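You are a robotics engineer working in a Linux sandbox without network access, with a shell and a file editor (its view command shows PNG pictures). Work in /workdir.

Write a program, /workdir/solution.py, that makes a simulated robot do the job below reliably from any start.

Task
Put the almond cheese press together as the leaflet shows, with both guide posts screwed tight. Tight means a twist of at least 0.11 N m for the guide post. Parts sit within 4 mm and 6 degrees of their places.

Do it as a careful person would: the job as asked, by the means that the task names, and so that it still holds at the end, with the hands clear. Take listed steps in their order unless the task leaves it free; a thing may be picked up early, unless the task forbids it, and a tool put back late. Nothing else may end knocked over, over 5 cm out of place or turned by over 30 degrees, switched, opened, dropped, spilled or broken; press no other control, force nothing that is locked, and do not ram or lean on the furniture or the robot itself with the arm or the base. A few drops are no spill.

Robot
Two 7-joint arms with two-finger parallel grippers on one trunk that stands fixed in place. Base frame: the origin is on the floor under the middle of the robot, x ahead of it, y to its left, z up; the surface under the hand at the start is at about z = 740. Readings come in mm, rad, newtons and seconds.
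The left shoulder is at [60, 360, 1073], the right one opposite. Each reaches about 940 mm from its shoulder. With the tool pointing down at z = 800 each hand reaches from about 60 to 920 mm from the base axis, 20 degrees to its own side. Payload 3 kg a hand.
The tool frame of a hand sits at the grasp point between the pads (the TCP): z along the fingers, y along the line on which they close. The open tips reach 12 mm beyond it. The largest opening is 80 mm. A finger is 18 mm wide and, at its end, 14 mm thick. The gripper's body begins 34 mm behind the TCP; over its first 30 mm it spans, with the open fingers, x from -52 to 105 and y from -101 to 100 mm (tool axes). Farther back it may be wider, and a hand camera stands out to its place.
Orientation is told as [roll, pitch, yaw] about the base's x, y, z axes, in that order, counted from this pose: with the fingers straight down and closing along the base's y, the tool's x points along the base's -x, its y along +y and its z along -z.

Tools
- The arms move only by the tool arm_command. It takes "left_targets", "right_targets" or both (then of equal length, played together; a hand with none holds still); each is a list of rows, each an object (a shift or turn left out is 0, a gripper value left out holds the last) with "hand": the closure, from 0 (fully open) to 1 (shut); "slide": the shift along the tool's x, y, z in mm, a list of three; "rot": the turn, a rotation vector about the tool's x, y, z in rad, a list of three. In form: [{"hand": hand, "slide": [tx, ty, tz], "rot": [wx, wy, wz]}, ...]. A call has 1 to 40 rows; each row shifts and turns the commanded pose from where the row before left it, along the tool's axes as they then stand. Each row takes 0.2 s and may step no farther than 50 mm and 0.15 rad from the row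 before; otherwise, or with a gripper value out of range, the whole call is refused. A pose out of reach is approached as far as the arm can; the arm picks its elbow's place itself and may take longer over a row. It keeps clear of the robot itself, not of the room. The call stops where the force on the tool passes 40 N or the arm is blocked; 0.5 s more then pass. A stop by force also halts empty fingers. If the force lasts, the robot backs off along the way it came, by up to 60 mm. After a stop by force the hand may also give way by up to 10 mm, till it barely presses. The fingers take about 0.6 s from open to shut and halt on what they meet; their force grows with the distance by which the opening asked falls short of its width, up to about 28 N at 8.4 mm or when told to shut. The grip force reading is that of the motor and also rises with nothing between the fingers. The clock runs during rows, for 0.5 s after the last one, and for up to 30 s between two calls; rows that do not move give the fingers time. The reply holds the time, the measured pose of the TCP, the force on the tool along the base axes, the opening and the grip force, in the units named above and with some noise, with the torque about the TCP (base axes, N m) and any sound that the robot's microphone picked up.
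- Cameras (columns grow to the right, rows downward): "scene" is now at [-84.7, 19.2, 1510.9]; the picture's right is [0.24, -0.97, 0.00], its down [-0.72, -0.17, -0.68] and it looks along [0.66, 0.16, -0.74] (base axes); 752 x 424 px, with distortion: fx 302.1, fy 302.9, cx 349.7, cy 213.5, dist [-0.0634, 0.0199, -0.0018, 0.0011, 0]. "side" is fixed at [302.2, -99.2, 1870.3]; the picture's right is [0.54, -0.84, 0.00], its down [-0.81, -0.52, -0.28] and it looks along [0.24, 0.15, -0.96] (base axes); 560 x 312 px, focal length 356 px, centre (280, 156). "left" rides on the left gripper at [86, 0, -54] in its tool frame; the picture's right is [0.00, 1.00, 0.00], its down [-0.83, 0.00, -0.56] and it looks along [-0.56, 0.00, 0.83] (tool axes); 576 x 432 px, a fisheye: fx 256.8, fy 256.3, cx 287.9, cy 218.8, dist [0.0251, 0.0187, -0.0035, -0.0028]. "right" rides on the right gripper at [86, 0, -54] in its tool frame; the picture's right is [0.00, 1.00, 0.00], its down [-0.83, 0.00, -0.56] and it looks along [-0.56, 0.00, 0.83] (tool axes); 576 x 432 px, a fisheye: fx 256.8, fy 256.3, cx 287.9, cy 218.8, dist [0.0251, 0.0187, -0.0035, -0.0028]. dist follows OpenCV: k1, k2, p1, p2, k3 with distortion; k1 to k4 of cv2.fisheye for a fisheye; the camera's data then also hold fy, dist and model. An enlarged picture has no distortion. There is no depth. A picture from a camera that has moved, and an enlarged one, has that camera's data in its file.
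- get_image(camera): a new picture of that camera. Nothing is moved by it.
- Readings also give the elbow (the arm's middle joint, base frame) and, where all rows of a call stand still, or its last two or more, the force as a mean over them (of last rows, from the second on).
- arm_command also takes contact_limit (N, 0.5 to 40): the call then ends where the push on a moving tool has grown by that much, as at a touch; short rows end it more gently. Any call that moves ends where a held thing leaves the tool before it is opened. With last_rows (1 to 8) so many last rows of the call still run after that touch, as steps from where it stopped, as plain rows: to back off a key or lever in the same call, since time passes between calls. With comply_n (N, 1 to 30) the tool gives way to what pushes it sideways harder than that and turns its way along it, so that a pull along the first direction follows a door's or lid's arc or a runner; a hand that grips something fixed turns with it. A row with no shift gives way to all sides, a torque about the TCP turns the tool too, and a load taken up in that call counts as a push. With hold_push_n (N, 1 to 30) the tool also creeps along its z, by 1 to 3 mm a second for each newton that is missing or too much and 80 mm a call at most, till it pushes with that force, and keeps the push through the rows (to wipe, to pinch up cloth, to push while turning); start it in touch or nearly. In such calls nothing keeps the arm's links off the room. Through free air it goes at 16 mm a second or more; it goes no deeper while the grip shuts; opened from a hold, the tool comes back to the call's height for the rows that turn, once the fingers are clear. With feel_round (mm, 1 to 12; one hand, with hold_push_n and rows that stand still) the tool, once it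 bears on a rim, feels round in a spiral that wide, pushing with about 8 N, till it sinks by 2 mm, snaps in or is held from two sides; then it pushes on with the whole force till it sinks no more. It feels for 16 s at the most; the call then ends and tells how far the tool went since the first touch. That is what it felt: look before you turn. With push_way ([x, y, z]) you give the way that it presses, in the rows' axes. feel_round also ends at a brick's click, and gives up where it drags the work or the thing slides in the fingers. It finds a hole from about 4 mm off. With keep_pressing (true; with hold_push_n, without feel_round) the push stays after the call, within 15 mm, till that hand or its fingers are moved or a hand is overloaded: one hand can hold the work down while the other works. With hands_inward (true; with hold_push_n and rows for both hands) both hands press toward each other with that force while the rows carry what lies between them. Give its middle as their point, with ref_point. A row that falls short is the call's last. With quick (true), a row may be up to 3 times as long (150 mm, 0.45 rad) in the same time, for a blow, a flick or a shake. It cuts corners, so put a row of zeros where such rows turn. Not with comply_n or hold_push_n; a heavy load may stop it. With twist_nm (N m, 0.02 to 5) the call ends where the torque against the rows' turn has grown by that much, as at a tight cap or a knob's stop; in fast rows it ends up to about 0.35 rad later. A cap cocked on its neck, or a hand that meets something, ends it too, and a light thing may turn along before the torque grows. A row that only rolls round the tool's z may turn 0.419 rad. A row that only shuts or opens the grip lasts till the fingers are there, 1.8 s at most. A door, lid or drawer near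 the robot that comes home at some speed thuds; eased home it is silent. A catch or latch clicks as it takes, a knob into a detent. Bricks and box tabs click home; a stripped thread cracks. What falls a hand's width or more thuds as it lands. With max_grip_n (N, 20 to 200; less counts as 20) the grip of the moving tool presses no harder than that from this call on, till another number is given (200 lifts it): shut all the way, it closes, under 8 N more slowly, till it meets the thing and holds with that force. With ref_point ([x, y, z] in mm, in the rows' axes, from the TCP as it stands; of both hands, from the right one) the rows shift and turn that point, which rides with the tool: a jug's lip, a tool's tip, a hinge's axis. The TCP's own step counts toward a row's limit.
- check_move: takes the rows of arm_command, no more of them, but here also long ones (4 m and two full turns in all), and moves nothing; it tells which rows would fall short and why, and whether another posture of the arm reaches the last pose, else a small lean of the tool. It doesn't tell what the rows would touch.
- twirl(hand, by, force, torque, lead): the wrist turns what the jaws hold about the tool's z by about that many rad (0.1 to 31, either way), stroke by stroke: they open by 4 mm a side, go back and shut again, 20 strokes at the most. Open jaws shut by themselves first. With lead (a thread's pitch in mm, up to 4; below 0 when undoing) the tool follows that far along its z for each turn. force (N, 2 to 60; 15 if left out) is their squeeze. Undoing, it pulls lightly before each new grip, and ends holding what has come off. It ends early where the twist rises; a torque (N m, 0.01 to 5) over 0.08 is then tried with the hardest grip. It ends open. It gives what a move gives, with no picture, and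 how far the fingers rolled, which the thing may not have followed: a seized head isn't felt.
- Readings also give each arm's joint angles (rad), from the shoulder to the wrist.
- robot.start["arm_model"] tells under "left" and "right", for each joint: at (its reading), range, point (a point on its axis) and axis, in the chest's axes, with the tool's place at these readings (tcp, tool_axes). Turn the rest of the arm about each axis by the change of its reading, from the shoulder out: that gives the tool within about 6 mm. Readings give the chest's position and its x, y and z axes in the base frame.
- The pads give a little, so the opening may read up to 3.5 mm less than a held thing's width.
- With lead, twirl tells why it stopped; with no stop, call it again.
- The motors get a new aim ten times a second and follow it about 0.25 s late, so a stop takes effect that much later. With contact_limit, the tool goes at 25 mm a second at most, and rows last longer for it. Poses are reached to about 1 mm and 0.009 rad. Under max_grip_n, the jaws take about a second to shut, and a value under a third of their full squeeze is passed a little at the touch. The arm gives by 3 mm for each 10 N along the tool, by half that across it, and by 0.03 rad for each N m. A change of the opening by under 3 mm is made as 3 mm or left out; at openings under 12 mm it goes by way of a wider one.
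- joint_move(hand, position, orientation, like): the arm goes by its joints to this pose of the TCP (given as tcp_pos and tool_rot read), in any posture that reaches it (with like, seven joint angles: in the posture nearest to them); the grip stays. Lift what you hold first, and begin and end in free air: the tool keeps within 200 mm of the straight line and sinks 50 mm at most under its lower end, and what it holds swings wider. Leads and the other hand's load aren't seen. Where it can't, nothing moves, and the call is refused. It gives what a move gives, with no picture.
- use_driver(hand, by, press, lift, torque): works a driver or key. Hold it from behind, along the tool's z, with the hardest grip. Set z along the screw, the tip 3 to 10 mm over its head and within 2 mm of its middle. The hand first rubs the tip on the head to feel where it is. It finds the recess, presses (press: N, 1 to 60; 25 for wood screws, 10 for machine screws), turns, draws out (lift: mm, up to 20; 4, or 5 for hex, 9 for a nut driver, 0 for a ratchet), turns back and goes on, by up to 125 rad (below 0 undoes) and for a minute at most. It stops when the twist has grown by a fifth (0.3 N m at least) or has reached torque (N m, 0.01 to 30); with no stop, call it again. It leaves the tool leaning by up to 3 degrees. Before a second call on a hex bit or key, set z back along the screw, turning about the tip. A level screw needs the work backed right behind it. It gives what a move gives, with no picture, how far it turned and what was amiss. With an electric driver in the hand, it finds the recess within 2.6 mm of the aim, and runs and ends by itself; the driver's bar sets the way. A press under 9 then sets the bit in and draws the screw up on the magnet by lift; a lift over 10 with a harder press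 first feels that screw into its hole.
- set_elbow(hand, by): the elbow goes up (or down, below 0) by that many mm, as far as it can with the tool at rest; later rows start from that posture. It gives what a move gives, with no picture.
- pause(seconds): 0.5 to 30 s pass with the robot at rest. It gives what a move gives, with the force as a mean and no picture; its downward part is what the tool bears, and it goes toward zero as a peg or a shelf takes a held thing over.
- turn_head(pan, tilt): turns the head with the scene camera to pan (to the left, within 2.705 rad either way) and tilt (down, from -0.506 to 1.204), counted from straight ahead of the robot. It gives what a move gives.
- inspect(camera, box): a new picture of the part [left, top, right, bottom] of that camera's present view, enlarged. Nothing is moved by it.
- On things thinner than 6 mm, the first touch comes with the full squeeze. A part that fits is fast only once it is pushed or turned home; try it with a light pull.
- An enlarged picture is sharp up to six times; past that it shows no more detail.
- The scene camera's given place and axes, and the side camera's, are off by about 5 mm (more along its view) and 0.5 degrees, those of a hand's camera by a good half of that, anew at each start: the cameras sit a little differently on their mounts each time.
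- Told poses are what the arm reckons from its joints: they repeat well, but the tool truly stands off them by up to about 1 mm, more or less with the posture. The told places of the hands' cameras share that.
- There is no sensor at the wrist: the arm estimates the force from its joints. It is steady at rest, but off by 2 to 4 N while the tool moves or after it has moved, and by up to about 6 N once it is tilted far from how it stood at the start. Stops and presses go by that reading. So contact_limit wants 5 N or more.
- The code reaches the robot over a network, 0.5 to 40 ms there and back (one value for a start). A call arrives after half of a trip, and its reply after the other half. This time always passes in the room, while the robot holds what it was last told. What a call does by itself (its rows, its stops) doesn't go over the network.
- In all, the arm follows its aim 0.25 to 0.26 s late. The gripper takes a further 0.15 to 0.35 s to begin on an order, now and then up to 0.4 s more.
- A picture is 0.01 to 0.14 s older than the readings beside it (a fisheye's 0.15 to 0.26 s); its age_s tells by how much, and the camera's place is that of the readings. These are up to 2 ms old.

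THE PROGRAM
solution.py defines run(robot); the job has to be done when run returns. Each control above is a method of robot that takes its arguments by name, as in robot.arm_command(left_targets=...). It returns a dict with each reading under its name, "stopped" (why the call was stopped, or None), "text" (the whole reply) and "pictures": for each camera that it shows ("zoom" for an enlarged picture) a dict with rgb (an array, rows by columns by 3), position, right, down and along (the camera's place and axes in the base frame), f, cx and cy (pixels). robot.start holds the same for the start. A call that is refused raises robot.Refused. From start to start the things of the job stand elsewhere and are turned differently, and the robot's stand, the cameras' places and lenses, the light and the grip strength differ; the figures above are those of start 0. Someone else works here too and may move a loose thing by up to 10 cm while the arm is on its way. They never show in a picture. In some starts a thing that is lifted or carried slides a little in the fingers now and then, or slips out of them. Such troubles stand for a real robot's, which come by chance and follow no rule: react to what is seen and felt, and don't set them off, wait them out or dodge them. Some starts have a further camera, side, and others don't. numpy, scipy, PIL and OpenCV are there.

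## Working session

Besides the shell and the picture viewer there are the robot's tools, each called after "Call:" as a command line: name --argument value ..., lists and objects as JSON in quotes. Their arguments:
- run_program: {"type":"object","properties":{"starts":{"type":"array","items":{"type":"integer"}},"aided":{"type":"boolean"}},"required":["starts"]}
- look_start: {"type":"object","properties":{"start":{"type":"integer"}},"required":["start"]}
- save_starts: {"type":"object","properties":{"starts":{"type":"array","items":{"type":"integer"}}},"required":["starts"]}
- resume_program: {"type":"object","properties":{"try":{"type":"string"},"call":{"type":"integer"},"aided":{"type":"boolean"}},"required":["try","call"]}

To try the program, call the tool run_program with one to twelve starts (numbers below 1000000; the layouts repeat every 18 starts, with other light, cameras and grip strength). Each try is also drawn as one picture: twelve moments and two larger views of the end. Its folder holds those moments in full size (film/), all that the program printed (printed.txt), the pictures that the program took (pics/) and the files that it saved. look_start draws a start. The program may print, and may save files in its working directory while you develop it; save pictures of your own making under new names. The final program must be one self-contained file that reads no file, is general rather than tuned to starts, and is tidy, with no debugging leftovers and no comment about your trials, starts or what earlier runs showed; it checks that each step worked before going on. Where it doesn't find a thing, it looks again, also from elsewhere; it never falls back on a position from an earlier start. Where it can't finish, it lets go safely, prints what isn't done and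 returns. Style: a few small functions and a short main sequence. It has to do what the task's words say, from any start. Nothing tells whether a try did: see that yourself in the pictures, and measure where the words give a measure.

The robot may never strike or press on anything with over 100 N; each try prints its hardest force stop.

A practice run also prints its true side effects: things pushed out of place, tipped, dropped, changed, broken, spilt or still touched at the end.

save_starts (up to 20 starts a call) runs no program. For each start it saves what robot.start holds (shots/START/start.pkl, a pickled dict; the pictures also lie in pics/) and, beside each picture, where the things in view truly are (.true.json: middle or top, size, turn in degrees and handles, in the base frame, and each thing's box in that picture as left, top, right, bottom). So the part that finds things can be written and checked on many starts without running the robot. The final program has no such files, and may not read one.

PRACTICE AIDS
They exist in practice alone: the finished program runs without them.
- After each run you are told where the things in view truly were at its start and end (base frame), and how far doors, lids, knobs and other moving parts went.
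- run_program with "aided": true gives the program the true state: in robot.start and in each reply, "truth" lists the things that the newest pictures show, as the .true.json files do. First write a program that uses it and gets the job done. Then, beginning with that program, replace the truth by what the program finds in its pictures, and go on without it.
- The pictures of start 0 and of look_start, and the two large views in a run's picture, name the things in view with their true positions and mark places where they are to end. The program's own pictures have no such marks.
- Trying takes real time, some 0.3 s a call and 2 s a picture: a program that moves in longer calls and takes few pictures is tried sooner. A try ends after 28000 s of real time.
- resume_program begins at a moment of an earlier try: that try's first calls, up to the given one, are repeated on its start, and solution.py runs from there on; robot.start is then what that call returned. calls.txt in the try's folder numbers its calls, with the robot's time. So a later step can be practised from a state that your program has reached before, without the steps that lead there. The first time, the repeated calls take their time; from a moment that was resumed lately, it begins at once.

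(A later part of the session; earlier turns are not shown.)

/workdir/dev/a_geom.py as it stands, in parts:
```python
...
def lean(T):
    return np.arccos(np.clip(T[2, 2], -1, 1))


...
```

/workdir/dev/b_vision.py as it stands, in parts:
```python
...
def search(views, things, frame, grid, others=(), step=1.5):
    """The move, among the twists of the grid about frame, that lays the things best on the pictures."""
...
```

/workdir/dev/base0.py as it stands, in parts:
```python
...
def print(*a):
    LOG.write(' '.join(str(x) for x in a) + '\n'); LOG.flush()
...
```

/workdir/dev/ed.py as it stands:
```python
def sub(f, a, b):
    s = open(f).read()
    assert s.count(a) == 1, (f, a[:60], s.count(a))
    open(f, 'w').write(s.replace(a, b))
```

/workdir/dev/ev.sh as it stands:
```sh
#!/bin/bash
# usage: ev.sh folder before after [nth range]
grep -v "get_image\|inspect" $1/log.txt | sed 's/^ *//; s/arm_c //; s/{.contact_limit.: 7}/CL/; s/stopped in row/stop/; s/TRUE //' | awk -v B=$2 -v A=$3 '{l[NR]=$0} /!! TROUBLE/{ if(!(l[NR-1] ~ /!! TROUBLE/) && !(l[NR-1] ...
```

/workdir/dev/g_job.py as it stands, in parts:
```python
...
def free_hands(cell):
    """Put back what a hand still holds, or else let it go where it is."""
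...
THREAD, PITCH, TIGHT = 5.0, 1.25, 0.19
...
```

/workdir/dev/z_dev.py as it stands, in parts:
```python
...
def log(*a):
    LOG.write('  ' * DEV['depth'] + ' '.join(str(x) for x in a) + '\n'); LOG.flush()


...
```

```bash
cd /workdir/runs; grep -h "FOREARM" 035*/log.txt | sed 's/^ *//' | sort -k3 -n | head -12; grep -h "worst housing" 035*/log.txt | awk '{printf $4" "}'; echo; grep -c leant 035*/log.txt | grep -v ":0"; for s in 216 126 129; do ../dev/ev.sh 035_start$s 9 3 1 1 | cut -c1-200; grep "LOCATE" 035_start$s/log.txt | cut -c1-260; done
```

```text
FOREARM gap 28 model gap 19 off 2
FOREARM gap 28 model gap 19 off 3
FOREARM gap 30 model gap 17 off 30
FOREARM gap 30 model gap 17 off 30
FOREARM gap 31 model gap 11 off 6
FOREARM gap 31 model gap 11 off 6
FOREARM gap 32 model gap 13 off 4
FOREARM gap 32 model gap 5 off 10
FOREARM gap 32 model gap 6 off 11
FOREARM gap 33 model gap 13 off 3
FOREARM gap 33 model gap 14 off 13
FOREARM gap 33 model gap 14 off 13
38 37 52 48 59 36 69 70 48 29 41 69 
----- 1
#336 t700 r 6  [526.9, -136.9, 974.9] [0.002, 0.007, 1.312] F [1.3, -0.8, -0.3] w 38.4 q [0.2 0.  0.3] 
#337 t702 r 3  [526.1, -138.1, 870.0] [0.0, -0.004, 1.312] F [1.1, -0.6, 0.8] w 38.4 q [0.2 0.2 0.2] 
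> glance  right follower(526.3 -137.6 740.0 | 1.309 0.000 0.000)
fit94 follower(527.5 -138.2 738.7 | 1.309 0.000 0.000) d [0.81 0.50 -1.29 | 0.0000 0.0000 0.0000] q 0.76 like 0.78 [527.0, -139.0] z[740.0, 815.0] yaw 106.0 tilt 0 err [0.53 0.82]
fit95 follower(527.0 -138.6 739.5 | 1.309 0.000 0.000) d [-0.49 0.40 -0.55 | 0.0000 0.0000 0.0000] q 0.91 like 0.70 [527.0, -139.0] z[740.0, 815.0] yaw 106.0 tilt 0 err [0.02 0.45]
#342 t704 r 1  [526.1, -138.1, 870.0] [0.001, -0.004, 1.302] F [0.9, -0.4, 0.5] w 38.4 q [0.2 0.2 0.2] 
#343 t705 r 1  [527.3, -138.9, 869.7] [-0.002, 0.005, 1.311] F [0.6, -0.2, 0.6] w 38.4 q [0.2 0.3 0.2] 
#344 t709 r 20 CL [527.5, -138.2, 811.0] [0.002, -0.004, 1.312] F [-0.6, 0.5, 0.9] w 38.4 q [0.2 0.4 0.2] 
#345 t710 r 1  [527.5, -138.2, 810.9] [0.002, -0.004, 1.312] F [-0.5, 0.5, 0.9] w 0.0 q [0.2 0.4 0.2] 
!! TROUBLE the fingers did not close on the follower
!! TROUBLE the fingers did not close on the follower
> let_go  right
> release right
    LOCATE hunt099 follower [ 527.02 -138.55] 12s ('follower(440.8 -112.7 738.5 | 1.921 0.000 0.000)', 'mid', array([ 440.8, -112.7,  776. ]), 'tilt 0', array([0.81, 0.75, 0.8 , 0.81, 0.8 , 0.71])) [([440.0, -113.0, 777.0], 0, [740.0, 815.0]), ([628.0, 98.0, 8
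----- 1
#267 t621 r 1  [627.7, 98.6, 838.0] [0.0, 0.002, 0.981] F [-2.2, 1.2, 2.3] w 71.4 q [0.5 0.9 0.2] 
#268 t623 r 4  [628.1, 97.9, 972.6] [0.0, 0.002, 0.981] F [-0.6, 1.8, 1.1] w 71.4 q [0.5 0.7 0.3] 
#269 t626 r 11  [603.6, -254.4, 972.2] [0.0, -0.002, 1.045] F [-1.5, 3.3, 1.9] w 71.4 q [0.  0.1 0.2] 
#270 t627 r 4  [604.2, -255.3, 842.0] [0.0, -0.002, 1.045] F [0.9, 0.9, 2.2] w 71.4 q [0.  0.4 0.1] 
> glance  right mould(604.5 -254.9 740.0 | 1.047 0.000 0.000)
fit76 mould(603.9 -254.9 740.3 | 1.047 0.000 0.000) d [-0.31 0.51 0.27 | 0.0000 0.0000 -0.0000] q 0.74 like 0.78 [604.0, -254.0] z[740.0, 795.0] yaw -11.0 tilt 0 err [-0.12 -0.9 ]
fit77 mould(603.9 -254.4 739.6 | 1.047 0.000 0.000) d [0.41 0.25 -0.35 | 0.0000 0.0000 -0.0000] q 0.77 like 0.63 [604.0, -254.0] z[740.0, 795.0] yaw -11.0 tilt 0 err [-0.13 -0.41]
#275 t633 r 21 CL [603.6, -254.1, 781.7] [0.0, -0.002, 1.045] F [0.2, 1.5, 0.9] w 71.4 q [0.1 0.5 0.1] 
#276 t635 r 1  [603.4, -254.1, 781.6] [0.0, -0.002, 1.045] F [0.2, 1.6, 1.1] w 0.0 q [0.1 0.5 0.1] 
!! TROUBLE the fingers did not close on the mould
!! TROUBLE the fingers did not close on the mould
> let_go  right
> release right
    LOCATE hunt081 mould [ 603.87 -254.41] 10s ('mould(687.0 -307.5 740.0 | -0.124 0.000 0.000)', 'mid', array([ 687.04, -307.5 ,  767.5 ]), 'tilt 0', array([0.79, 0.8 , 0.79, 0.8 , 0.82, 0.81])) [([688.0, -308.0, 767.0], 0, [740.0, 795.0]), ([643.0, 24.0, 797
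----- 1
#266 t586 r 1  [664.4, 19.1, 835.7] [0.003, -0.003, 1.084] F [0.2, 0.2, -1.5] w 72.4 q [0.4 0.8 0.2] 
#267 t588 r 4  [664.1, 19.4, 971.3] [0.003, -0.003, 1.084] F [1.5, 0.6, -0.8] w 72.4 q [0.4 0.6 0.2] 
#268 t590 r 6  [595.1, -163.1, 970.3] [0.005, 0.0, 1.049] F [0.8, 0.1, -2.1] w 72.4 q [0.2 0.2 0.2] 
#269 t591 r 4  [593.9, -163.5, 841.9] [0.002, 0.001, 1.049] F [1.3, -0.1, -0.4] w 72.4 q [0.2 0.4 0.2] 
> glance  right mould(594.0 -163.0 740.0 | 1.047 0.000 0.000)
fit75 mould(591.4 -163.2 740.3 | 1.047 0.000 0.000) d [-0.03 -0.45 0.26 | 0.0000 0.0000 -0.0000] q 0.78 like 0.78 [592.0, -162.0] z[740.0, 795.0] yaw 83.0 tilt 0 err [-0.61 -1.21]
fit76 mould(591.4 -162.6 739.9 | 1.047 0.000 0.000) d [-0.79 -0.44 -0.15 | 0.0000 0.0000 -0.0000] q 0.78 like 0.62 [592.0, -162.0] z[740.0, 795.0] yaw 83.0 tilt 0 err [-0.62 -0.61]
#274 t593 r 1  [591.8, -162.2, 842.0] [0.0, 0.0, 1.049] F [0.9, 0.1, -0.7] w 72.4 q [0.2 0.4 0.2] 
#275 t597 r 21 CL [592.0, -162.8, 807.4] [0.0, 0.0, 1.047] F [1.7, 0.4, 0.4] w 72.4 q [0.2 0.5 0.1] stop 14 (right hand): the force on the tool changed by as much as was asked; the
!! TROUBLE the fingers did not close on the mould
!! TROUBLE the fingers did not close on the mould
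> let_go  right
> release right
    LOCATE hunt080 mould [ 591.38 -162.61] 11s ('mould(616.4 -214.1 740.0 | -0.851 0.000 0.000)', 'mid', array([ 616.42, -214.06,  767.5 ]), 'tilt 0', array([0.83, 0.8 , 0.81, 0.84, 0.86, 0.86])) [([437.0, -118.0, 767.0], 0, [740.0, 795.0]), ([617.0, -214.0, 7
```

```bash
cd /workdir/dev; cat > t_seats.py <<'E'
import sys, re, numpy as np, collections
np.set_printoptions(precision=2, suppress=True, linewidth=200)
S = collections.defaultdict(list)
for d in sys.argv[1:]:
    L = [l.strip() for l in open(d + '/log.txt')]
    for i, l in enumerate(L):
        if l.startswith('> check_seat'):
            m = re.search(r'(\w+)\(.*\) \((.*)\)', l); end = [float(x) for x in m.group(2).replace('|', '').split()]
            f = next((x for x in L[i + 1:i + 5] if x.startswith('fit')), None)
            if not f: continue
            p = [float(x) for x in re.search(r'\((.*?)\)', f).group(1).replace('|', '').split()]
            k = m.group(1) + (' down' if m.group(1) == 'post' and end[2] < 768 else '')
            S[k].append((np.hypot(p[0] - end[0], p[1] - end[1]), p[2] - end[2], np.hypot(p[4] - end[4], p[5] - end[5]), float(re.search(r'like ([-0-9.]+)', f).group(1))))
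for k, v in S.items():
    v = np.array(v); print('%-10s n%3d xy max %.1f  dz' % (k, len(v), v[:, 0].max()), np.percentile(v[:, 1], [0, 10, 50, 90, 100]), 'lean max %.3f' % v[:, 2].max(), 'like', np.percentile(v[:, 3], [0, 10, 50]))
E
python3 t_seats.py ../runs/035*; echo; python3 t_seats.py ../runs/020* ../runs/019*
```

```text
post       n 24 xy max 1.2  dz [0.1  0.23 0.85 1.57 2.3 ] lean max 0.008 like [0.44 0.5  0.6 ]
post down  n 24 xy max 3.0  dz [-2.   -0.64  0.55  1.54  1.8 ] lean max 0.012 like [0.53 0.54 0.59]
tray       n 12 xy max 2.8  dz [-1.   -0.9   0.    1.75  2.6 ] lean max 0.030 like [0.5  0.58 0.61]
mould      n 24 xy max 1.6  dz [-0.8  -0.07  1.6   2.27  2.4 ] lean max 0.028 like [0.4  0.42 0.47]
follower   n 24 xy max 1.5  dz [-1.7  -1.01 -0.2   0.37  0.7 ] lean max 0.008 like [0.53 0.54 0.6 ]
board      n 12 xy max 1.4  dz [-2.4  -2.25 -1.25 -0.25  0.  ] lean max 0.012 like [0.59 0.61 0.64]
weight     n 24 xy max 1.1  dz [-1.5 -1.3 -0.7 -0.3 -0.1] lean max 0.008 like [0.53 0.57 0.62]
bar        n 12 xy max 2.0  dz [-2.   -1.8  -1.15  0.15  0.9 ] lean max 0.014 like [0.72 0.76 0.77]

post       n 48 xy max 3.6  dz [-0.9 -0.4  0.4  1.1  1.8] lean max 0.017 like [0.42 0.47 0.56]
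post down  n 48 xy max 3.1  dz [-1.1  -0.66  0.15  0.9   1.4 ] lean max 0.019 like [0.51 0.54 0.57]
tray       n 24 xy max 3.1  dz [-1.6  -0.9  -0.2   0.97  1.1 ] lean max 0.024 like [0.52 0.56 0.6 ]
mould      n 48 xy max 1.5  dz [-1.6  -0.4   1.2   2.23  2.4 ] lean max 0.027 like [0.4  0.44 0.51]
follower   n 45 xy max 1.8  dz [-2.4  -1.46 -0.4   0.26  0.7 ] lean max 0.004 like [0.51 0.55 0.59]
board      n 21 xy max 1.8  dz [-2.6 -2.5 -1.4 -0.8 -0.5] lean max 0.023 like [0.58 0.6  0.63]
weight     n 42 xy max 1.0  dz [-1.7 -1.1 -0.8 -0.2  0. ] lean max 0.011 like [0.53 0.58 0.62]
bar        n 21 xy max 2.4  dz [-2.9 -2.5 -1.7 -0.7  0.5] lean max 0.017 like [0.73 0.75 0.77]
```

```bash
cd /workdir/dev; ls; wc -l a_geom.py b_vision.py c_find.py d_arm.py e_cell.py f_plan.py g_job.py; cat build.sh; grep -n "def in_place" -A40 *.py | head -90
```

```text
a_geom.py
b_vision.py
base0.py
build.sh
bundle.pkl
bundle.py
c_find.py
chk.py
common.py
d_arm.py
e1.py
e2.py
e3.py
e4.py
e_cell.py
ed.py
ev.sh
f_plan.py
final_025.py
g_job.py
lg.sh
mont.py
old
old2
old3
old4
old5
old6
ortho.py
q.sh
show.py
t_body.py
t_brass.py
t_cal.py
t_cal2.py
t_col.py
t_det.py
t_dims.py
t_fallen.py
t_fing.py
t_flip.py
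t_hunt.py
t_lay.py
t_lie.py
t_loc.py
t_loc2.py
t_model.py
t_mouth.py
t_pad.py
t_pad2.py
t_pad3.py
t_pad4.py
t_pad5.py
t_plan.py
t_route.py
t_seat.py
t_seats.py
t_sh.py
t_slips.py
t_stat.py
x1.py
x2.py
x3.py
x4.py
x5.py
z_cfg.py
z_dev.py
z_res.py
z_res2.py
z_x.py
  234 a_geom.py
  153 b_vision.py
  226 c_find.py
  151 d_arm.py
  239 e_cell.py
  138 f_plan.py
  337 g_job.py
 1478 total
#!/bin/bash
# usage: build.sh [extra files]
cd /workdir/dev; cat a_geom.py b_vision.py c_find.py d_arm.py e_cell.py f_plan.py g_job.py "$@" > ../solution.py; python3 -m py_compile ../solution.py && wc -l ../solution.py
final_025.py:1341:def in_place(part, slot):
final_025.py-1342-    off = inv(slot) @ part.T
final_025.py-1343-    return (norm(off[:2, 3]) < 3.5 and -THREAD - 2 < off[2, 3] < 3.5 and lean(off) < 0.06
final_025.py-1344-            and (part.kind in ROUND or abs(off[1, 0]) < 0.06))
final_025.py-1345-
final_025.py-1346-
final_025.py-1347-def track_press(cell, arm):
final_025.py-1348-    """Follow the press in the hand's wide view; returns how it has moved."""
final_025.py-1349-    move = follow(arm.look(), cell.press, cell.loose, 30, 0.15)
final_025.py-1350-    if move is None:
final_025.py-1351-        raise Trouble("the press is not where it was")
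final_025.py-1352-    move_press(cell, move)
final_025.py-1353-    return move
final_025.py-1354-
final_025.py-1355-
final_025.py-1356-def sight(cell, way, guides, height):
final_025.py-1357-    """Measure the guides with the empty hand that high over the way's end; returns how they have moved."""
final_025.py-1358-    way.arm.grip(way.grasp.width + SPARE)
final_025.py-1359-    travel(cell, way.arm, lifted(way.end @ way.grasp.T, height))
final_025.py-1360-    rough = track_press(cell, way.arm)
final_025.py-1361-    fine = follow(way.arm.look(guides), guides, cell.others(*guides), 3, 0.015)
final_025.py-1362-    return rough if fine is None else fine @ rough
final_025.py-1363-
final_025.py-1364-
final_025.py-1365-def check_seat(cell, arm, part, end):
final_025.py-1366-    """Make sure in the hand's camera that the part sits in its place."""
final_025.py-1367-    part.T, others = end, cell.others(part)
final_025.py-1368-    view = arm.look([part], 24)
final_025.py-1369-    rough = search([view], [part], end, grid_of((6, 1.5), (6, 1.5), (6, 1.5), 0, 0, 0), others)
final_025.py-1370-    fine = refine([view], shifted([part], rough), end, [2, 2, 2, 0.02, 0.02, 0.02], others)[0]
final_025.py-1371-    seen = part.at(fine @ rough @ end)
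final_025.py-1372-    if likeness(view, [seen], others) < 0.3 or not in_place(seen, end):
final_025.py-1373-        cell.lose(part)
final_025.py-1374-        raise Trouble(f"the {part.kind} is not seen in its place")
final_025.py-1375-
final_025.py-1376-
final_025.py-1377-def coax(arm, end):
final_025.py-1378-    """Help a load that has stopped short: press on it and, if it does not give, feel round for the way in."""
final_025.py-1379-    stuck = arm.T[2, 3]
final_025.py-1380-    arm.press()
final_025.py-1381-    check_hold(arm)
--
g_job.py:205:def in_place(part, slot):
g_job.py-206-    off = inv(slot) @ part.T
g_job.py-207-    return (norm(off[:2, 3]) < 3.5 and -THREAD - 2 < off[2, 3] < 3.5 and lean(off) < 0.06
g_job.py-208-            and (part.kind in ROUND or abs(off[1, 0]) < 0.06))
g_job.py-209-
g_job.py-210-
g_job.py-211-def track_press(cell, arm):
g_job.py-212-    """Follow the press in the hand's wide view; returns how it has moved."""
g_job.py-213-    move = follow(arm.look(), cell.press, cell.loose, 30, 0.15)
g_job.py-214-    if move is None:
g_job.py-215-        raise Trouble("the press is not where it was")
g_job.py-216-    move_press(cell, move)
g_job.py-217-    return move
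g_job.py-218-
g_job.py-219-
g_job.py-220-def sight(cell, way, guides, height):
g_job.py-221-    """Measure the guides with the empty hand that high over the way's end; returns how they have moved."""
g_job.py-222-    way.arm.grip(way.grasp.width + SPARE)
g_job.py-223-    travel(cell, way.arm, lifted(way.end @ way.grasp.T, height))
g_job.py-224-    rough = track_press(cell, way.arm)
g_job.py-225-    fine = follow(way.arm.look(guides), guides, cell.others(*guides), 3, 0.015)
g_job.py-226-    return rough if fine is None else fine @ rough
g_job.py-227-
g_job.py-228-
g_job.py-229-def check_seat(cell, arm, part, end):
g_job.py-230-    """Make sure in the hand's camera that the part sits in its place."""
g_job.py-231-    part.T, others = end, cell.others(part)
g_job.py-232-    view = arm.look([part], 24)
g_job.py-233-    rough = search([view], [part], end, grid_of((6, 1.5), (6, 1.5), (6, 1.5), 0, 0, 0), others)
g_job.py-234-    fine = refine([view], shifted([part], rough), end, [2, 2, 2, 0.02, 0.02, 0.02], others)[0]
g_job.py-235-    seen = part.at(fine @ rough @ end)
g_job.py-236-    if likeness(view, [seen], others) < 0.3 or not in_place(seen, end):
g_job.py-237-        cell.lose(part)
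g_job.py-238-        raise Trouble(f"the {part.kind} is not seen in its place")
g_job.py-239-
g_job.py-240-
g_job.py-241-def coax(arm, end):
g_job.py-242-    """Help a load that has stopped short: press on it and, if it does not give, feel round for the way in."""
g_job.py-243-    stuck = arm.T[2, 3]
g_job.py-244-    arm.press()
g_job.py-245-    check_hold(arm)
```

```bash
cd /workdir/dev; cat g_job.py
```

```text
# ---------------------------------------------------------------- handling

def glance(cell, arm, part):
    """From above a part: bring it and its neighbours up to date, or find that it has gone."""
    view = arm.look()
    for thing in cell.loose:
        if thing.kind != "leaflet" and thing.distance(part.T[None, :3, 3]) < 200:
            move = follow(view, [thing], cell.others(thing), 12)
            if move is not None:
                thing.T = move @ thing.T
            elif thing is part:
                cell.lose(part)
                raise Trouble(f"the {part.kind} is not where it was")
    move = follow(arm.look([part]), [part], cell.others(part), 3)
    if move is not None:
        part.T = move @ part.T


def check_hold(arm):
    """Make sure that the load is in the fingers, and find how it sits there."""
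    part = arm.load
    view = arm.look([part], 24)
    if not arm.holds():
        raise Trouble(f"the {part.kind} slipped out of the fingers")
    yaw = 0.01 * (part.kind not in ROUND)
    held = refine([view], [part], arm.T, [1, 1, 1, 0.002, 0.002, yaw], [], (1.5, 1.0, 0.7))[0]
    grid = grid_of((7.5, 1.5), 0, (15, 1.5), 0, (0.21, 0.015), 0)
    slid = search([view], [part], arm.T, grid[grid[:, 2] <= 0])
    slid = refine([view], shifted([part], slid), arm.T, [2, 1, 2, 0.005, 0.02, yaw], [], (1.5, 1.0, 0.7))[0] @ slid
    scores = [likeness(view, shifted([part], move), []) for move in (held, slid)]
    if max(scores) > 0.3:
        sank = scores[1] > scores[0] + 0.05 and (slid @ arm.T - arm.T)[2, 3] < 1
        part.T = (slid if sank else held) @ part.T
        arm.hold = inv(arm.T) @ part.T


def take(cell, part, way):
    arm, grasp = way.arm, way.grasp
    part.T = way.start
    arm.grip(grasp.width + SPARE)
    travel(cell, arm, lifted(part.T @ grasp.T, HOVER))
    glance(cell, arm, part)
    goal = part.T @ grasp.T
    arm.way = way._replace(start=part.T)
    arm.move(lifted(goal, HOVER), 1.5)
    arm.lower(goal)
    if arm.T[2, 3] < goal[2, 3] + 3:
        arm.grip(0)
    if not arm.holds():
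        cell.lose(part)
        raise Trouble(f"the fingers did not close on the {part.kind}")
    x, _, z = (inv(arm.T) @ goal)[:3, 3]
    arm.load, arm.hold = part, pose(x, 0, z) @ inv(grasp.T)
    if arm.go(lifted(arm.T, 30), 8.0):
        raise Trouble(f"the {part.kind} did not come up")
    check_hold(arm)


def bring_down(arm, end, depth):
    """Lower the load from depth above the pose end till it touches; returns how high it then is."""
    arm.move(lifted(end @ inv(arm.hold), depth + 14), 1.5)
    arm.go(arm.aim(lifted(end, depth + 4)), 4.0)
    arm.lower(arm.aim(lifted(end, -6)))
    return arm.load.T[2, 3] - end[2, 3]


def release(arm):
    arm.load = None
    arm.grip(arm.way.grasp.width + SPARE)
    arm.way = None
    arm.move(lifted(arm.T, HOVER))


def set_down(cell, arm, end):
    part, depth = arm.load, 14 * (arm.load.kind == "post")
    travel(cell, arm, lifted(end @ inv(arm.hold), depth + 25))
    check_hold(arm)
    if bring_down(arm, end, depth) > 5 or not arm.holds():
        raise Trouble(f"the {part.kind} did not come down in its spot")
    release(arm)
    part.T = end
    glance(cell, arm, part)


def push(cell, part, pushes):
    """Make the best of the pushes on a part, and look where it has gone."""
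    options = []
    for option, arm, tips in itertools.product(pushes, cell.arms, SHUT):
        shift = pose(*option.stroke * option.frame[:3, 0])
        points = np.vstack([cell.obstacles(), carry(inv(shift), cell.obstacles(part))])
        cost, start = stance(arm, option.frame, tips, points, True)
        if start is not None:
            options.append((cost + option.cost, arm, start @ tips.T, shift, option.outcome))
    if not options:
        raise Trouble(f"no hand can get at the {part.kind}")
    _, arm, start, shift, outcome = min(options, key=lambda option: option[0])
    arm.grip(0)
    travel(cell, arm, lifted(start, HOVER))
    arm.move(lifted(start, HOVER), 1.5)
    arm.lower(start)
    arm.lower(shift @ arm.T)
    arm.move(lifted(arm.T, HOVER))
    cell.lose(part, outcome)
    survey(cell)


def relocate(cell, part, spots):
    """Carry a part to the best of the spots; returns whether a hand could."""
    if way := plan(cell, part, part.T, spots, False):
        take(cell, part, way)
        set_down(cell, way.arm, way.end)
    return way is not None


def set_aside(cell, part, slot):
    """Make the next move that brings a part nearer to being fitted."""
    if part.kind not in LYING and abs(part.T[2, 2]) < 0.35:
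        return push(cell, part, tippings(cell, part))
    goals = []
    for spots in staging(cell, part, slot):
        if relocate(cell, part, spots):
            return None
        goals += spots[:3]
    for other in hindrances(cell, part, goals):
        spots = [(cost, T) for cost, T in free_spots(cell, other) if part.distance(other.at(T).core()).min() > 130]
        if relocate(cell, other, spots):
            return None
    return push(cell, part, shoves(cell, part, goals))


def let_go(cell, arm):
    """Lower whatever is still between the fingers till it rests, and draw the open hand up."""
    if arm.load:
        if arm.opening > 1.2:
            arm.lower(lifted(arm.T, TABLE - 5 - arm.load.bottom()))
        cell.lose(arm.load, arm.way.start, arm.way.end)
    release(arm)


def free_hands(cell):
    """Put back what a hand still holds, or else let it go where it is."""
    for arm in cell.arms:
        if arm.load:
            arm.command([{}])
            if arm.holds():
                with suppress(Trouble):
                    set_down(cell, arm, arm.way.start)
        if arm.way:
            let_go(cell, arm)


def persist(cell, action, *arguments):
    """Try an action till it works, freeing the hands and looking round after each failure."""
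    for arm in cell.arms:
        arm.failures = []
    for _ in range(8):
        try:
            free_hands(cell)
            for arm in cell.arms:
                if abs(arm.joints[2]) > 1.1:
                    park(cell, arm)
            if cell.press and not cell.surveyed:
                survey(cell)
            return action(cell, *arguments)
        except Trouble as trouble:
            print(f"Setback: {trouble}.")
            cell.surveyed = False
            for arm in cell.arms:
                arm.failures.append(arm.target)
    raise Trouble("the setbacks did not end")


def withdraw(cell):
    """Free the hands and take them aside."""
    try:
        free_hands(cell)
        for arm in cell.arms:
            park(cell, arm)
    except Trouble as trouble:
        print(f"A hand may not be clear: {trouble}.")


# ---------------------------------------------------------------- the press

THREAD, PITCH, TIGHT = 5.0, 1.25, 0.19
# For each part: what carries it, how high its place is on that, and how far it sinks in on the way there.
Seat = namedtuple("Seat", "support height depth")
SEATS = {"post": Seat("base", 26 + THREAD, 8), "tray": Seat("base", 26, 5), "mould": Seat("tray", 4, 20),
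         "follower": Seat("mould", 4, 51), "board": Seat("base", 109, 86), "weight": Seat("board", 16, 26),
         "bar": Seat("base", 177, 18)}
# The leaflet's order, with each part's place along the press.
STEPS = [("post", 100), ("post", -100), ("tray", 0), ("mould", 38), ("mould", -38), ("follower", 38),
         ("follower", -38), ("board", 0), ("weight", 48), ("weight", -48), ("bar", 0)]


def slot_of(cell, kind, x):
    """The pose in which a part belongs, x along the press, and the things that guide it there."""
    base, seat = cell.press[0], SEATS[kind]
    target = carry(base.T, np.array([x, 0, 0]))[:2]
    support = min((t for t in cell.press if t.kind == seat.support), key=lambda t: norm(t.xy - target))
    guides = [t for t in cell.press if t.kind == "post"] if kind in ("board", "bar") else [support]
    return support.T @ pose(x * (kind != "follower"), 0, seat.height), guides


def in_place(part, slot):
    off = inv(slot) @ part.T
    return (norm(off[:2, 3]) < 3.5 and -THREAD - 2 < off[2, 3] < 3.5 and lean(off) < 0.06
            and (part.kind in ROUND or abs(off[1, 0]) < 0.06))


def track_press(cell, arm):
    """Follow the press in the hand's wide view; returns how it has moved."""
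    move = follow(arm.look(), cell.press, cell.loose, 30, 0.15)
    if move is None:
        raise Trouble("the press is not where it was")
    move_press(cell, move)
    return move


def sight(cell, way, guides, height):
    """Measure the guides with the empty hand that high over the way's end; returns how they have moved."""
    way.arm.grip(way.grasp.width + SPARE)
    travel(cell, way.arm, lifted(way.end @ way.grasp.T, height))
    rough = track_press(cell, way.arm)
    fine = follow(way.arm.look(guides), guides, cell.others(*guides), 3, 0.015)
    return rough if fine is None else fine @ rough


def check_seat(cell, arm, part, end):
    """Make sure in the hand's camera that the part sits in its place."""
    part.T, others = end, cell.others(part)
    view = arm.look([part], 24)
    rough = search([view], [part], end, grid_of((6, 1.5), (6, 1.5), (6, 1.5), 0, 0, 0), others)
    fine = refine([view], shifted([part], rough), end, [2, 2, 2, 0.02, 0.02, 0.02], others)[0]
    seen = part.at(fine @ rough @ end)
    if likeness(view, [seen], others) < 0.3 or not in_place(seen, end):
        cell.lose(part)
        raise Trouble(f"the {part.kind} is not seen in its place")


def coax(arm, end):
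    """Help a load that has stopped short: press on it and, if it does not give, feel round for the way in."""
    stuck = arm.T[2, 3]
    arm.press()
    check_hold(arm)
    if arm.T[2, 3] > stuck - 2 and arm.load.T[2, 3] > end[2, 3] + 2:
        arm.press(feel_round=3)
    arm.lower(arm.aim(lifted(end, -6)))
    check_hold(arm)


def insert(cell, arm, end):
    """Lower the load into its place, measuring it anew each time it won't go home."""
    part, seat = arm.load, SEATS[arm.load.kind]
    travel(cell, arm, lifted(end @ inv(arm.hold), seat.depth + 25))
    for _ in range(3):
        check_hold(arm)
        if bring_down(arm, end, seat.depth) > 2:
            coax(arm, end)
        if -4 < part.T[2, 3] - end[2, 3] < 2.5 and arm.holds():
            release(arm)
            return check_seat(cell, arm, part, end)
        arm.go(lifted(arm.T, end[2, 3] + seat.depth + 25 - part.T[2, 3]), 6.0)
    raise Trouble(f"the {part.kind} does not go home")


def nearest(cell, kind, slot):
    return min((t for t in cell.loose if t.kind == kind), key=lambda t: norm(t.xy - slot[:2, 3]))


def prepare(cell, kind, x, later=False):
    """Move the next part of a kind till a hand can fit it: (the part, the way to do so)."""
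    for _ in range(4):
        slot = slot_of(cell, kind, x)[0]
        part = nearest(cell, kind, slot)
        way = plan(cell, part, part.T, [(0, slot)], True, later)
        if way and not (later and part.T[2, 3] > TABLE + 2):
            return part, way
        set_aside(cell, part, slot)
    raise Trouble(f"no hand can fit the {kind}")


def screw(cell, post, x):
    """Turn a post that stands on its stud till it is down and tight."""
    way = plan(cell, post, post.T, [(0, post.T)], True)
    if not way:
        raise Trouble("no hand can get at the post")
    arm, goal = way.arm, sight(cell, way, [post], HOVER) @ way.end @ way.grasp.T
    arm.way = way
    arm.move(lifted(goal, HOVER), 1.5)
    arm.lower(goal)
    stopped = None
    for _ in range(6):
        if not stopped and arm.call("twirl", hand=arm.side, by=30, force=20, torque=0.07, lead=PITCH):
            stopped = arm.call("twirl", hand=arm.side, by=0.3, force=60, torque=TIGHT, lead=PITCH)
    release(arm)
    post.T = lifted(slot_of(cell, "post", x)[0], -THREAD)
    track_press(cell, arm)
    check_seat(cell, arm, post, post.T)
    if "torque asked" not in (stopped or ""):
        raise Trouble("the post is not tight")


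def fit(cell, kind, x):
    """Put a part of a kind in its place, x along the press, unless one is there."""
    slot = slot_of(cell, kind, x)[0]
    part = next((t for t in cell.others() if t.kind == kind and in_place(t, slot)), None)
    if not part:
        part, way = prepare(cell, kind, x)
        height = 25 + SEATS[kind].depth * (kind in ("board", "bar"))
        end = sight(cell, way, slot_of(cell, kind, x)[1], height) @ way.end
        take(cell, part, way._replace(end=end))
        insert(cell, way.arm, end)
    if part in cell.loose:
        cell.loose.remove(part)
        cell.press.append(part)
    if kind == "post":
        screw(cell, part, x)


def run(robot):
    cell, steps = Cell(robot), list(STEPS)
    try:
        persist(cell, calibrate)
        for kind in ("board", "bar"):
            with suppress(Trouble):
                persist(cell, prepare, kind, 0, True)
        while steps:
            persist(cell, fit, *steps[0])
            steps.pop(0)
        persist(cell, survey)
        print("The press is together.")
    except Exception as trouble:
        print(f"Stopped: {trouble}. Not done: {', '.join(kind for kind, _ in steps) or 'the last check'}.")
    withdraw(cell)
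```

```bash
cd /workdir/dev; mkdir -p old7; cp [a-g]_*.py old7/; python3 - <<'E'
from ed import sub
sub('g_job.py', "return (norm(off[:2, 3]) < 3.5 and -THREAD - 2 < off[2, 3] < 3.5 and lean(off) < 0.06", "return (norm(off[:2, 3]) < 4 and -THREAD - 2 < off[2, 3] < 3.5 and lean(off) < 0.06")
sub('g_job.py', "    for _ in range(8):\n        try:\n            free_hands(cell)", "    for _ in range(10):\n        try:\n            free_hands(cell)")
E
./build.sh; awk 'length>120' ../solution.py | wc -l; cat a_geom.py b_vision.py
```

```text
1478 ../solution.py
0
"""Assemble the almond cheese press: posts, tray, moulds, followers, board, weights, tie bar.

Every part is a model of upright prisms. The models are matched to the pictures to find,
grip, seat and check the parts, and they keep the hands clear of everything else.
Lengths are in mm, angles in rad, poses are 4x4 matrices in the robot's base frame.
"""
import copy
import itertools
from collections import namedtuple
from contextlib import suppress
from functools import lru_cache

import cv2
import numpy as np
from numpy.linalg import inv, norm
from scipy.ndimage import uniform_filter
from scipy.optimize import least_squares
from scipy.spatial import Delaunay, cKDTree
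from scipy.spatial.transform import Rotation

TABLE = 740.0


class Trouble(Exception):
    """A step did not go as planned."""


# ---------------------------------------------------------------- geometry

def pose(x=0.0, y=0.0, z=0.0, yaw=0.0, pitch=0.0, roll=0.0):
    T = np.eye(4)
    T[:3, :3] = Rotation.from_euler("xyz", [roll, pitch, yaw]).as_matrix()
    T[:3, 3] = x, y, z
    return T


def twist(v):
    """The pose made of a shift v[:3] and a rotation vector v[3:]."""
    T = np.eye(4)
    T[:3, :3] = Rotation.from_rotvec(v[3:]).as_matrix()
    T[:3, 3] = v[:3]
    return T


def about(frame, v):
    """The move that a twist makes when it is counted in the frame."""
    return frame @ twist(v) @ inv(frame)


def carry(T, points):
    return points @ T[:3, :3].T + T[:3, 3]


def heading(T):
    return np.arctan2(T[1, 0], T[0, 0])


def lean(T):
    return np.arccos(np.clip(T[2, 2], -1, 1))


def lifted(T, height):
    return pose(z=height) @ T


def wrap(angle):
    return (angle + np.pi) % (2 * np.pi) - np.pi


Prism = namedtuple("Prism", "length width low high corner x y", defaults=(6.0, 0.0, 0.0))


def rod(diameter, low, high, x=0.0):
    return Prism(diameter, diameter, low, high, diameter / 2, x)


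def pair(diameter, low, high, x):
    return [rod(diameter, low, high, x), rod(diameter, low, high, -x)]


SOLIDS = {
    "base": [Prism(244, 112, 0, 26), Prism(170, 97.4, 26, 30.6), *pair(8, 26, 37.5, 100), *pair(6, 30, 39, 100)],
    "post": [rod(20, 0, 149.5), rod(17, 140, 151), rod(12, 151, 167), rod(8, 160, 169)],
    "tray": [Prism(153, 78.6, 0, 24, 7.2)],
    "mould": [rod(58, 0, 55)],
    "follower": [rod(49, 1.5, 10.5), rod(46, 5, 12), rod(24, 12, 74), rod(22, 70, 75)],
    "board": [Prism(240, 52, 0, 16), *pair(10, 16, 40.5, 48), *pair(7, 30, 42, 48)],
    "weight": [rod(54, 0, 31)],
    "bar": [Prism(232, 30, 0, 16)],
    "stand": [Prism(120, 60, 0, 14)],
    "leaflet": [Prism(420, 303, -4, 0, 0.5, 0, 151.5)],
}
# Cavities and, where they have no height, mere lines on the surface.
HOLES = {
    "base": [Prism(155.5, 81.5, 26, 30.6, 0.5)],
    "post": [rod(20, 16, 16)],
    "tray": [Prism(148, 73.6, 3, 24, 4.5), *pair(60, 4.5, 4.5, 38), *pair(63, 9, 9, 38)],
    "mould": [rod(53, 4, 55), rod(50, 52, 52)],
    "board": pair(22, 0, 16, 100),
    "weight": [rod(14.5, 0, 31), rod(11.2, 29, 29)],
    "bar": pair(13, 0, 16, 100),
}


class Thing:
    def __init__(self, kind, T, solids=None):
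        self.kind, self.T = kind, T
        self.solids, self.holes = solids or SOLIDS[kind], HOLES.get(kind, [])

    def at(self, T):
        return Thing(self.kind, T, self.solids)

    @property
    def xy(self):
        return self.T[:2, 3]

    @property
    def middle(self):
        return carry(self.T, np.array([0, 0, max(s.high for s in self.solids) / 2]))

    def distance(self, points):
        """Signed distance of the points from the thing's surface."""
        p = carry(inv(self.T), points)
        best = np.full(len(p), np.inf)
        for s in self.solids:
            u = np.abs(p[:, 0] - s.x) - s.length / 2 + s.corner
            v = np.abs(p[:, 1] - s.y) - s.width / 2 + s.corner
            side = np.hypot(np.maximum(u, 0), np.maximum(v, 0)) + np.minimum(np.maximum(u, v), 0) - s.corner
            end = np.maximum(s.low - p[:, 2], p[:, 2] - s.high)
            best = np.minimum(best, np.hypot(np.maximum(side, 0), np.maximum(end, 0))
                              + np.minimum(np.maximum(side, end), 0))
        return best

    def hides(self, points, eye, margin):
        """Whether the thing, grown by margin, lies between each point and the eye."""
        p, e = carry(inv(self.T), points), carry(inv(self.T), eye)
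        start, step = p @ FACES.T, (e - p) @ FACES.T + 1e-9

        def within(bounds):
            t = (bounds - start) / step
            return np.where(step < 0, t, 0).max(1).clip(0), np.where(step > 0, t, 1).min(1).clip(max=1)

        voids = [within(extent(s) + 0.4 + abs(margin * FACES[:, 2])) for s in self.holes if s.low < s.high]
        hidden = np.zeros(len(p), bool)
        for enter, leave in (within(extent(s) + margin) for s in self.solids):
            hidden |= (enter < leave) & ~np.any([(a <= enter) & (b >= leave) for a, b in voids], axis=0)
        return hidden

    def bottom(self):
        """The height of the thing's lowest point."""
        return self.T[2, 3] - max(breadth(s, -self.T[2, :3]) for s in self.solids)

    def surface(self):
        return carry(self.T, np.vstack([skin(s) for s in self.solids]))

    def core(self):
        """Forty points spread through the thing, a little under its surface."""
        points = self.surface()
        points = points[np.linspace(0, len(points) - 1, 40).astype(int)]
        return points + 0.15 * (points.mean(0) - points)


FACES = np.array([[np.cos(a), np.sin(a), 0] for a in np.arange(32) * np.pi / 16] + [[0, 0, 1], [0, 0, -1]])


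def breadth(s, way):
    """How far a prism reaches along a direction."""
    x, y, z = way
    return (x * s.x + y * s.y + max(z * s.low, z * s.high) + s.corner * np.hypot(x, y)
            + abs(x) * (s.length / 2 - s.corner) + abs(y) * (s.width / 2 - s.corner))


@lru_cache(None)
def extent(s):
    return np.array([breadth(s, way) for way in FACES])


@lru_cache(None)
def outline(s, spacing=4.0):
    """Points round a prism's cross section, in order, with their outward normals."""
    points, normals = [], []
    half = np.array([s.length, s.width]) / 2 - s.corner
    arc = max(2, round(s.corner * np.pi / 2 / spacing), 0 if half.any() or spacing > 4 else 6)
    corners = half * [[1, 1], [-1, 1], [-1, -1], [1, -1], [1, 1]]
    for k, (a, b) in enumerate(zip(corners, corners[1:])):
        count = round(norm(b - a) / spacing / 1.5)
        angles = np.pi / 2 * (k + np.r_[(np.arange(arc) + 0.5) / arc, np.ones(count)])
        share = np.r_[np.zeros(arc), (np.arange(count) + 0.5) / max(count, 1)]
        normals.append(np.c_[np.cos(angles), np.sin(angles), 0 * angles])
        points.append(np.c_[a + share[:, None] * (b - a) + [s.x, s.y], 0 * share] + s.corner * normals[-1])
    return np.vstack(points), np.vstack(normals)


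@lru_cache(None)
def skin(s):
    """Points about 12 mm apart on a prism's surface."""
    ring = outline(s, 9.0)[0]
    levels = np.linspace(s.low, s.high, 2 + int((s.high - s.low) / 14))
    across = [mid + np.linspace(-0.5, 0.5, 2 + int(size / 14))[1:-1] * size
              for mid, size in ((s.x, s.length), (s.y, s.width))]
    caps = np.array(list(itertools.product(*across, (s.low, s.high)))).reshape(-1, 3)
    return np.vstack([ring + [0, 0, z] for z in levels] + [caps])


def edges(things, eye, others=()):
    """The points of the things' edges and silhouettes that the eye sees, with their directions."""
    points, ways = [], []
    for thing in things:
        e = carry(inv(thing.T), eye)
        p, w = [], []
        for s in thing.solids + thing.holes:
            ring, normals = outline(s)
            for z in (s.high,) if s in thing.holes else (s.low, s.high):
                p.append(ring + [0, 0, z])
                w.append(np.cross([0, 0, 1], normals))
        for s in thing.solids:
            ring, normals = outline(s)
            facing = ((e - ring) * normals).sum(1)
            levels = np.arange(s.low + 2, s.high - 1, 3.0)[:, None] * [0, 0, 1]
            for i in np.flatnonzero(facing * np.roll(facing, 1) < 0):
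                share = facing[i] / (facing[i] - facing[i - 1])
                bulge = s.corner * (1 / norm((normals[i] + normals[i - 1]) / 2) - 1) * 4 * share * (1 - share)
                p.append(ring[i] + share * (ring[i - 1] - ring[i]) + bulge * normals[i] + levels)
                w.append(0 * levels + [0, 0, 1])
        points.append(carry(thing.T, np.vstack(p)))
        ways.append(np.vstack(w) @ thing.T[:3, :3].T)
    points, ways = np.vstack(points), np.vstack(ways)
    for group, margin in ((things, -0.35), (others, 2.0)):
        for thing in group:
            seen = ~thing.hides(points, eye, margin)
            points, ways = points[seen], ways[seen]
    return points, ways


# ---------------------------------------------------------------- pictures

def camera_pose(pic):
    T = np.eye(4)
    T[:3, :3] = Rotation.from_matrix(np.array([pic["right"], pic["down"], pic["along"]]).T).as_matrix()
    T[:3, 3] = pic["position"]
    return T


def pixels(pic, camera, points):
    """Where points appear in a picture with the lens of pic, taken from the pose camera."""
    x, y, z = np.moveaxis(carry(inv(camera), points), -1, 0)
    if pic.get("model") == "fisheye":
        radius = np.hypot(x, y) + 1e-9
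        angle = np.arctan2(radius, z)
        scale = angle * np.polyval([*pic["dist"][::-1], 1], angle ** 2) / radius
    else:
        scale = 1 / np.maximum(z, 1.0)
        if "dist" in pic:
            scale = scale * np.polyval([*pic["dist"][1::-1], 1], (x * x + y * y) * scale ** 2)
    return np.stack([pic["f"] * x * scale + pic["cx"], pic.get("fy", pic["f"]) * y * scale + pic["cy"]], -1)


def sample(image, uv):
    """Interpolated values of an image at a 2-D array of pixels, 0 outside it."""
    uv = uv.astype(np.float32)
    return np.concatenate([cv2.remap(image, part, None, cv2.INTER_LINEAR)
                           for part in np.array_split(uv, 1 + len(uv) // 30000)])


OPPONENT = np.array([[1 / 3, 1 / 3, 1 / 3], [2, -2, 0], [0.5, 0.5, -1]], np.float32)


class View:
    """A picture, the pose of its camera and the robot's own parts that may block it."""

    def __init__(self, pic, T, blockers=()):
        self.pic, self.T, self.blockers = pic, T, list(blockers)
        self.eye = self.T[:3, 3]
        logs = np.log(pic["rgb"].astype(np.float32) + 20)
        self.colour = cv2.GaussianBlur(logs @ OPPONENT.T, (0, 0), 1.0)
        gx, gy = (cv2.Sobel(self.colour, -1, *d, scale=1 / 8) for d in ((1, 0), (0, 1)))
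        strength = np.sqrt((gx * gx + gy * gy).sum(2, keepdims=True))
        doubled = np.dstack([(gx * gx - gy * gy).sum(2), 2 * (gx * gy).sum(2)])
        self.orientation = doubled / (strength ** 2 + 0.035 ** 2)

    def pixels(self, points):
        return pixels(self.pic, self.T, points)

    def pixel_size(self, points):
        return norm(points - self.eye, axis=-1) / self.pic["f"]

    def contains(self, uv):
        size = np.array(self.colour.shape[1::-1])
        lens = size[0] / 2 if self.pic.get("model") == "fisheye" else np.inf
        return ((uv > 3) & (uv < size - 4)).all(-1) & (norm(uv - size / 2, axis=-1) < lens)

    def edges(self, things, others=(), spacing=4.0):
        """Visible edge points so many pixels apart, their pixels and the edges' normals in the picture."""
        points, ways = edges(things, self.eye, self.blockers + list(others))
        uv = self.pixels(points)
        along = self.pixels(points + 0.1 * ways) - uv
        normals = along[:, ::-1] * [1, -1] / (norm(along, axis=1, keepdims=True) + 1e-9)
        keep = np.flatnonzero(self.contains(uv))
        keep = keep[np.unique(uv[keep] // spacing @ [1, 1e6], return_index=True)[1]]
        return points[keep], uv[keep], normals[keep]

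    def agreement(self, uv, normals, blur):
        """For each row of pixels: how well the picture's edges run the way the model's do."""
        field = cv2.GaussianBlur(self.orientation, (0, 0), max(blur, 0.3))
        x, y = normals.T
        return (sample(field, uv) * np.c_[x * x - y * y, 2 * x * y]).sum(2).mean(1)

    def match(self, things, others, radius):
        """For each visible edge point: its normal, the nearest clear edge along it, and if there is one."""
        points, uv, normals = self.edges(things, others)
        if len(points) == 0:
            return points, normals, uv, np.zeros(0, bool)
        steps = np.linspace(-1, 1, 41)
        span = np.maximum(radius / self.pixel_size(points), 2.0)
        line = uv[:, None] + (span[:, None] * steps)[..., None] * normals[:, None]
        half = 0.8 * normals[:, None]
        change = norm(sample(self.colour, line + half) - sample(self.colour, line - half), axis=2)
        peaks = np.pad((change[:, 1:-1] >= change[:, :-2]) & (change[:, 1:-1] > change[:, 2:]), ((0, 0), (1, 1)))
        merit = change * peaks * np.exp(-steps ** 2)
        return points, normals, line[np.arange(len(uv)), merit.argmax(1)], merit.max(1) > 0.03


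def shifted(things, move):
    return [t.at(move @ t.T) for t in things]


def search(views, things, frame, grid, others=(), step=1.5):
    """The move, among the twists of the grid about frame, that lays the things best on the pictures."""
    turns, scores = Rotation.from_rotvec(grid[:, 3:]).as_matrix(), -1e-9 * norm(grid, axis=1)
    for view in views:
        points, _, normals = view.edges(things, others)
        if len(points) >= 10:
            keep = slice(None, None, 1 + len(points) * len(views) // 200)
            local, blur = carry(inv(frame), points[keep]), 0.5 * step / view.pixel_size(points).mean()
            for k in np.array_split(np.arange(len(grid)), 1 + len(grid) // 4000):
                moved = local @ turns[k].transpose(0, 2, 1) + grid[k, None, :3]
                scores[k] += view.agreement(view.pixels(carry(frame, moved)), normals[keep], blur)
    return about(frame, grid[scores.argmax()])


def grid_of(*axes):
    """All twists with each component within (limit, step), or 0 where the axis is given as 0."""
    ranges = [np.arange(-a[0], a[0] + 1e-6, a[1]) if a else [0.0] for a in axes]
    return np.array(list(itertools.product(*ranges)))


def refine(views, things, frame, sigma, others=(), radii=(2.5, 1.2, 0.7), mount=np.zeros(6), pivot=np.eye(4)):
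    """Fit a rigid group of things to the pictures' edges.

    sigma and mount tell how far the group (about frame) and the camera (about pivot) may be off.
    Returns the group's move, the camera's correction and the share of the edges that were found.
    """
    scale, x = np.r_[sigma, mount], np.zeros(12)

    def unpack(x):
        return about(frame, x[:6] * sigma), about(pivot, x[6:] * mount)

    for radius in radii:
        move, fix = unpack(x)
        found = [View.match(corrected(v, fix), shifted(things, move), others, radius) for v in views]
        back = inv(move)

        def gaps(x):
            move, fix = unpack(x)
            return np.concatenate([((pixels(v.pic, v.T @ fix, carry(move @ back, p)) - hit) * n).sum(1)
                                   * v.pixel_size(p) for v, (p, n, hit, _) in zip(views, found)])

        valid = np.concatenate([f[3] for f in found])
        if valid.sum() < 10:
            return np.eye(4), np.eye(4), 0.0
        start, gap = x, gaps(x)
        slope = np.array([(gaps(x + 1e-3 * e) - gap) * 1e3 if s else 0 * gap for e, s in zip(np.eye(12), scale)]).T
        for _ in range(5):
            error = gap + slope @ (x - start)
            weight = valid / (1 + (4 * error / radius) ** 2) * 600 * len(views) / len(gap)
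            x = x - np.linalg.solve(slope.T @ (weight[:, None] * slope) + np.eye(12), slope.T @ (weight * error) + x)
    size = np.concatenate([v.pixel_size(f[0]) for v, f in zip(views, found)])
    return *unpack(x), float(np.mean(valid & (np.abs(gaps(x)) < np.maximum(0.4, 0.8 * size))))


def corrected(view, fix):
    other = copy.copy(view)
    other.T = view.T @ fix
    other.eye = other.T[:3, 3]
    return other
```

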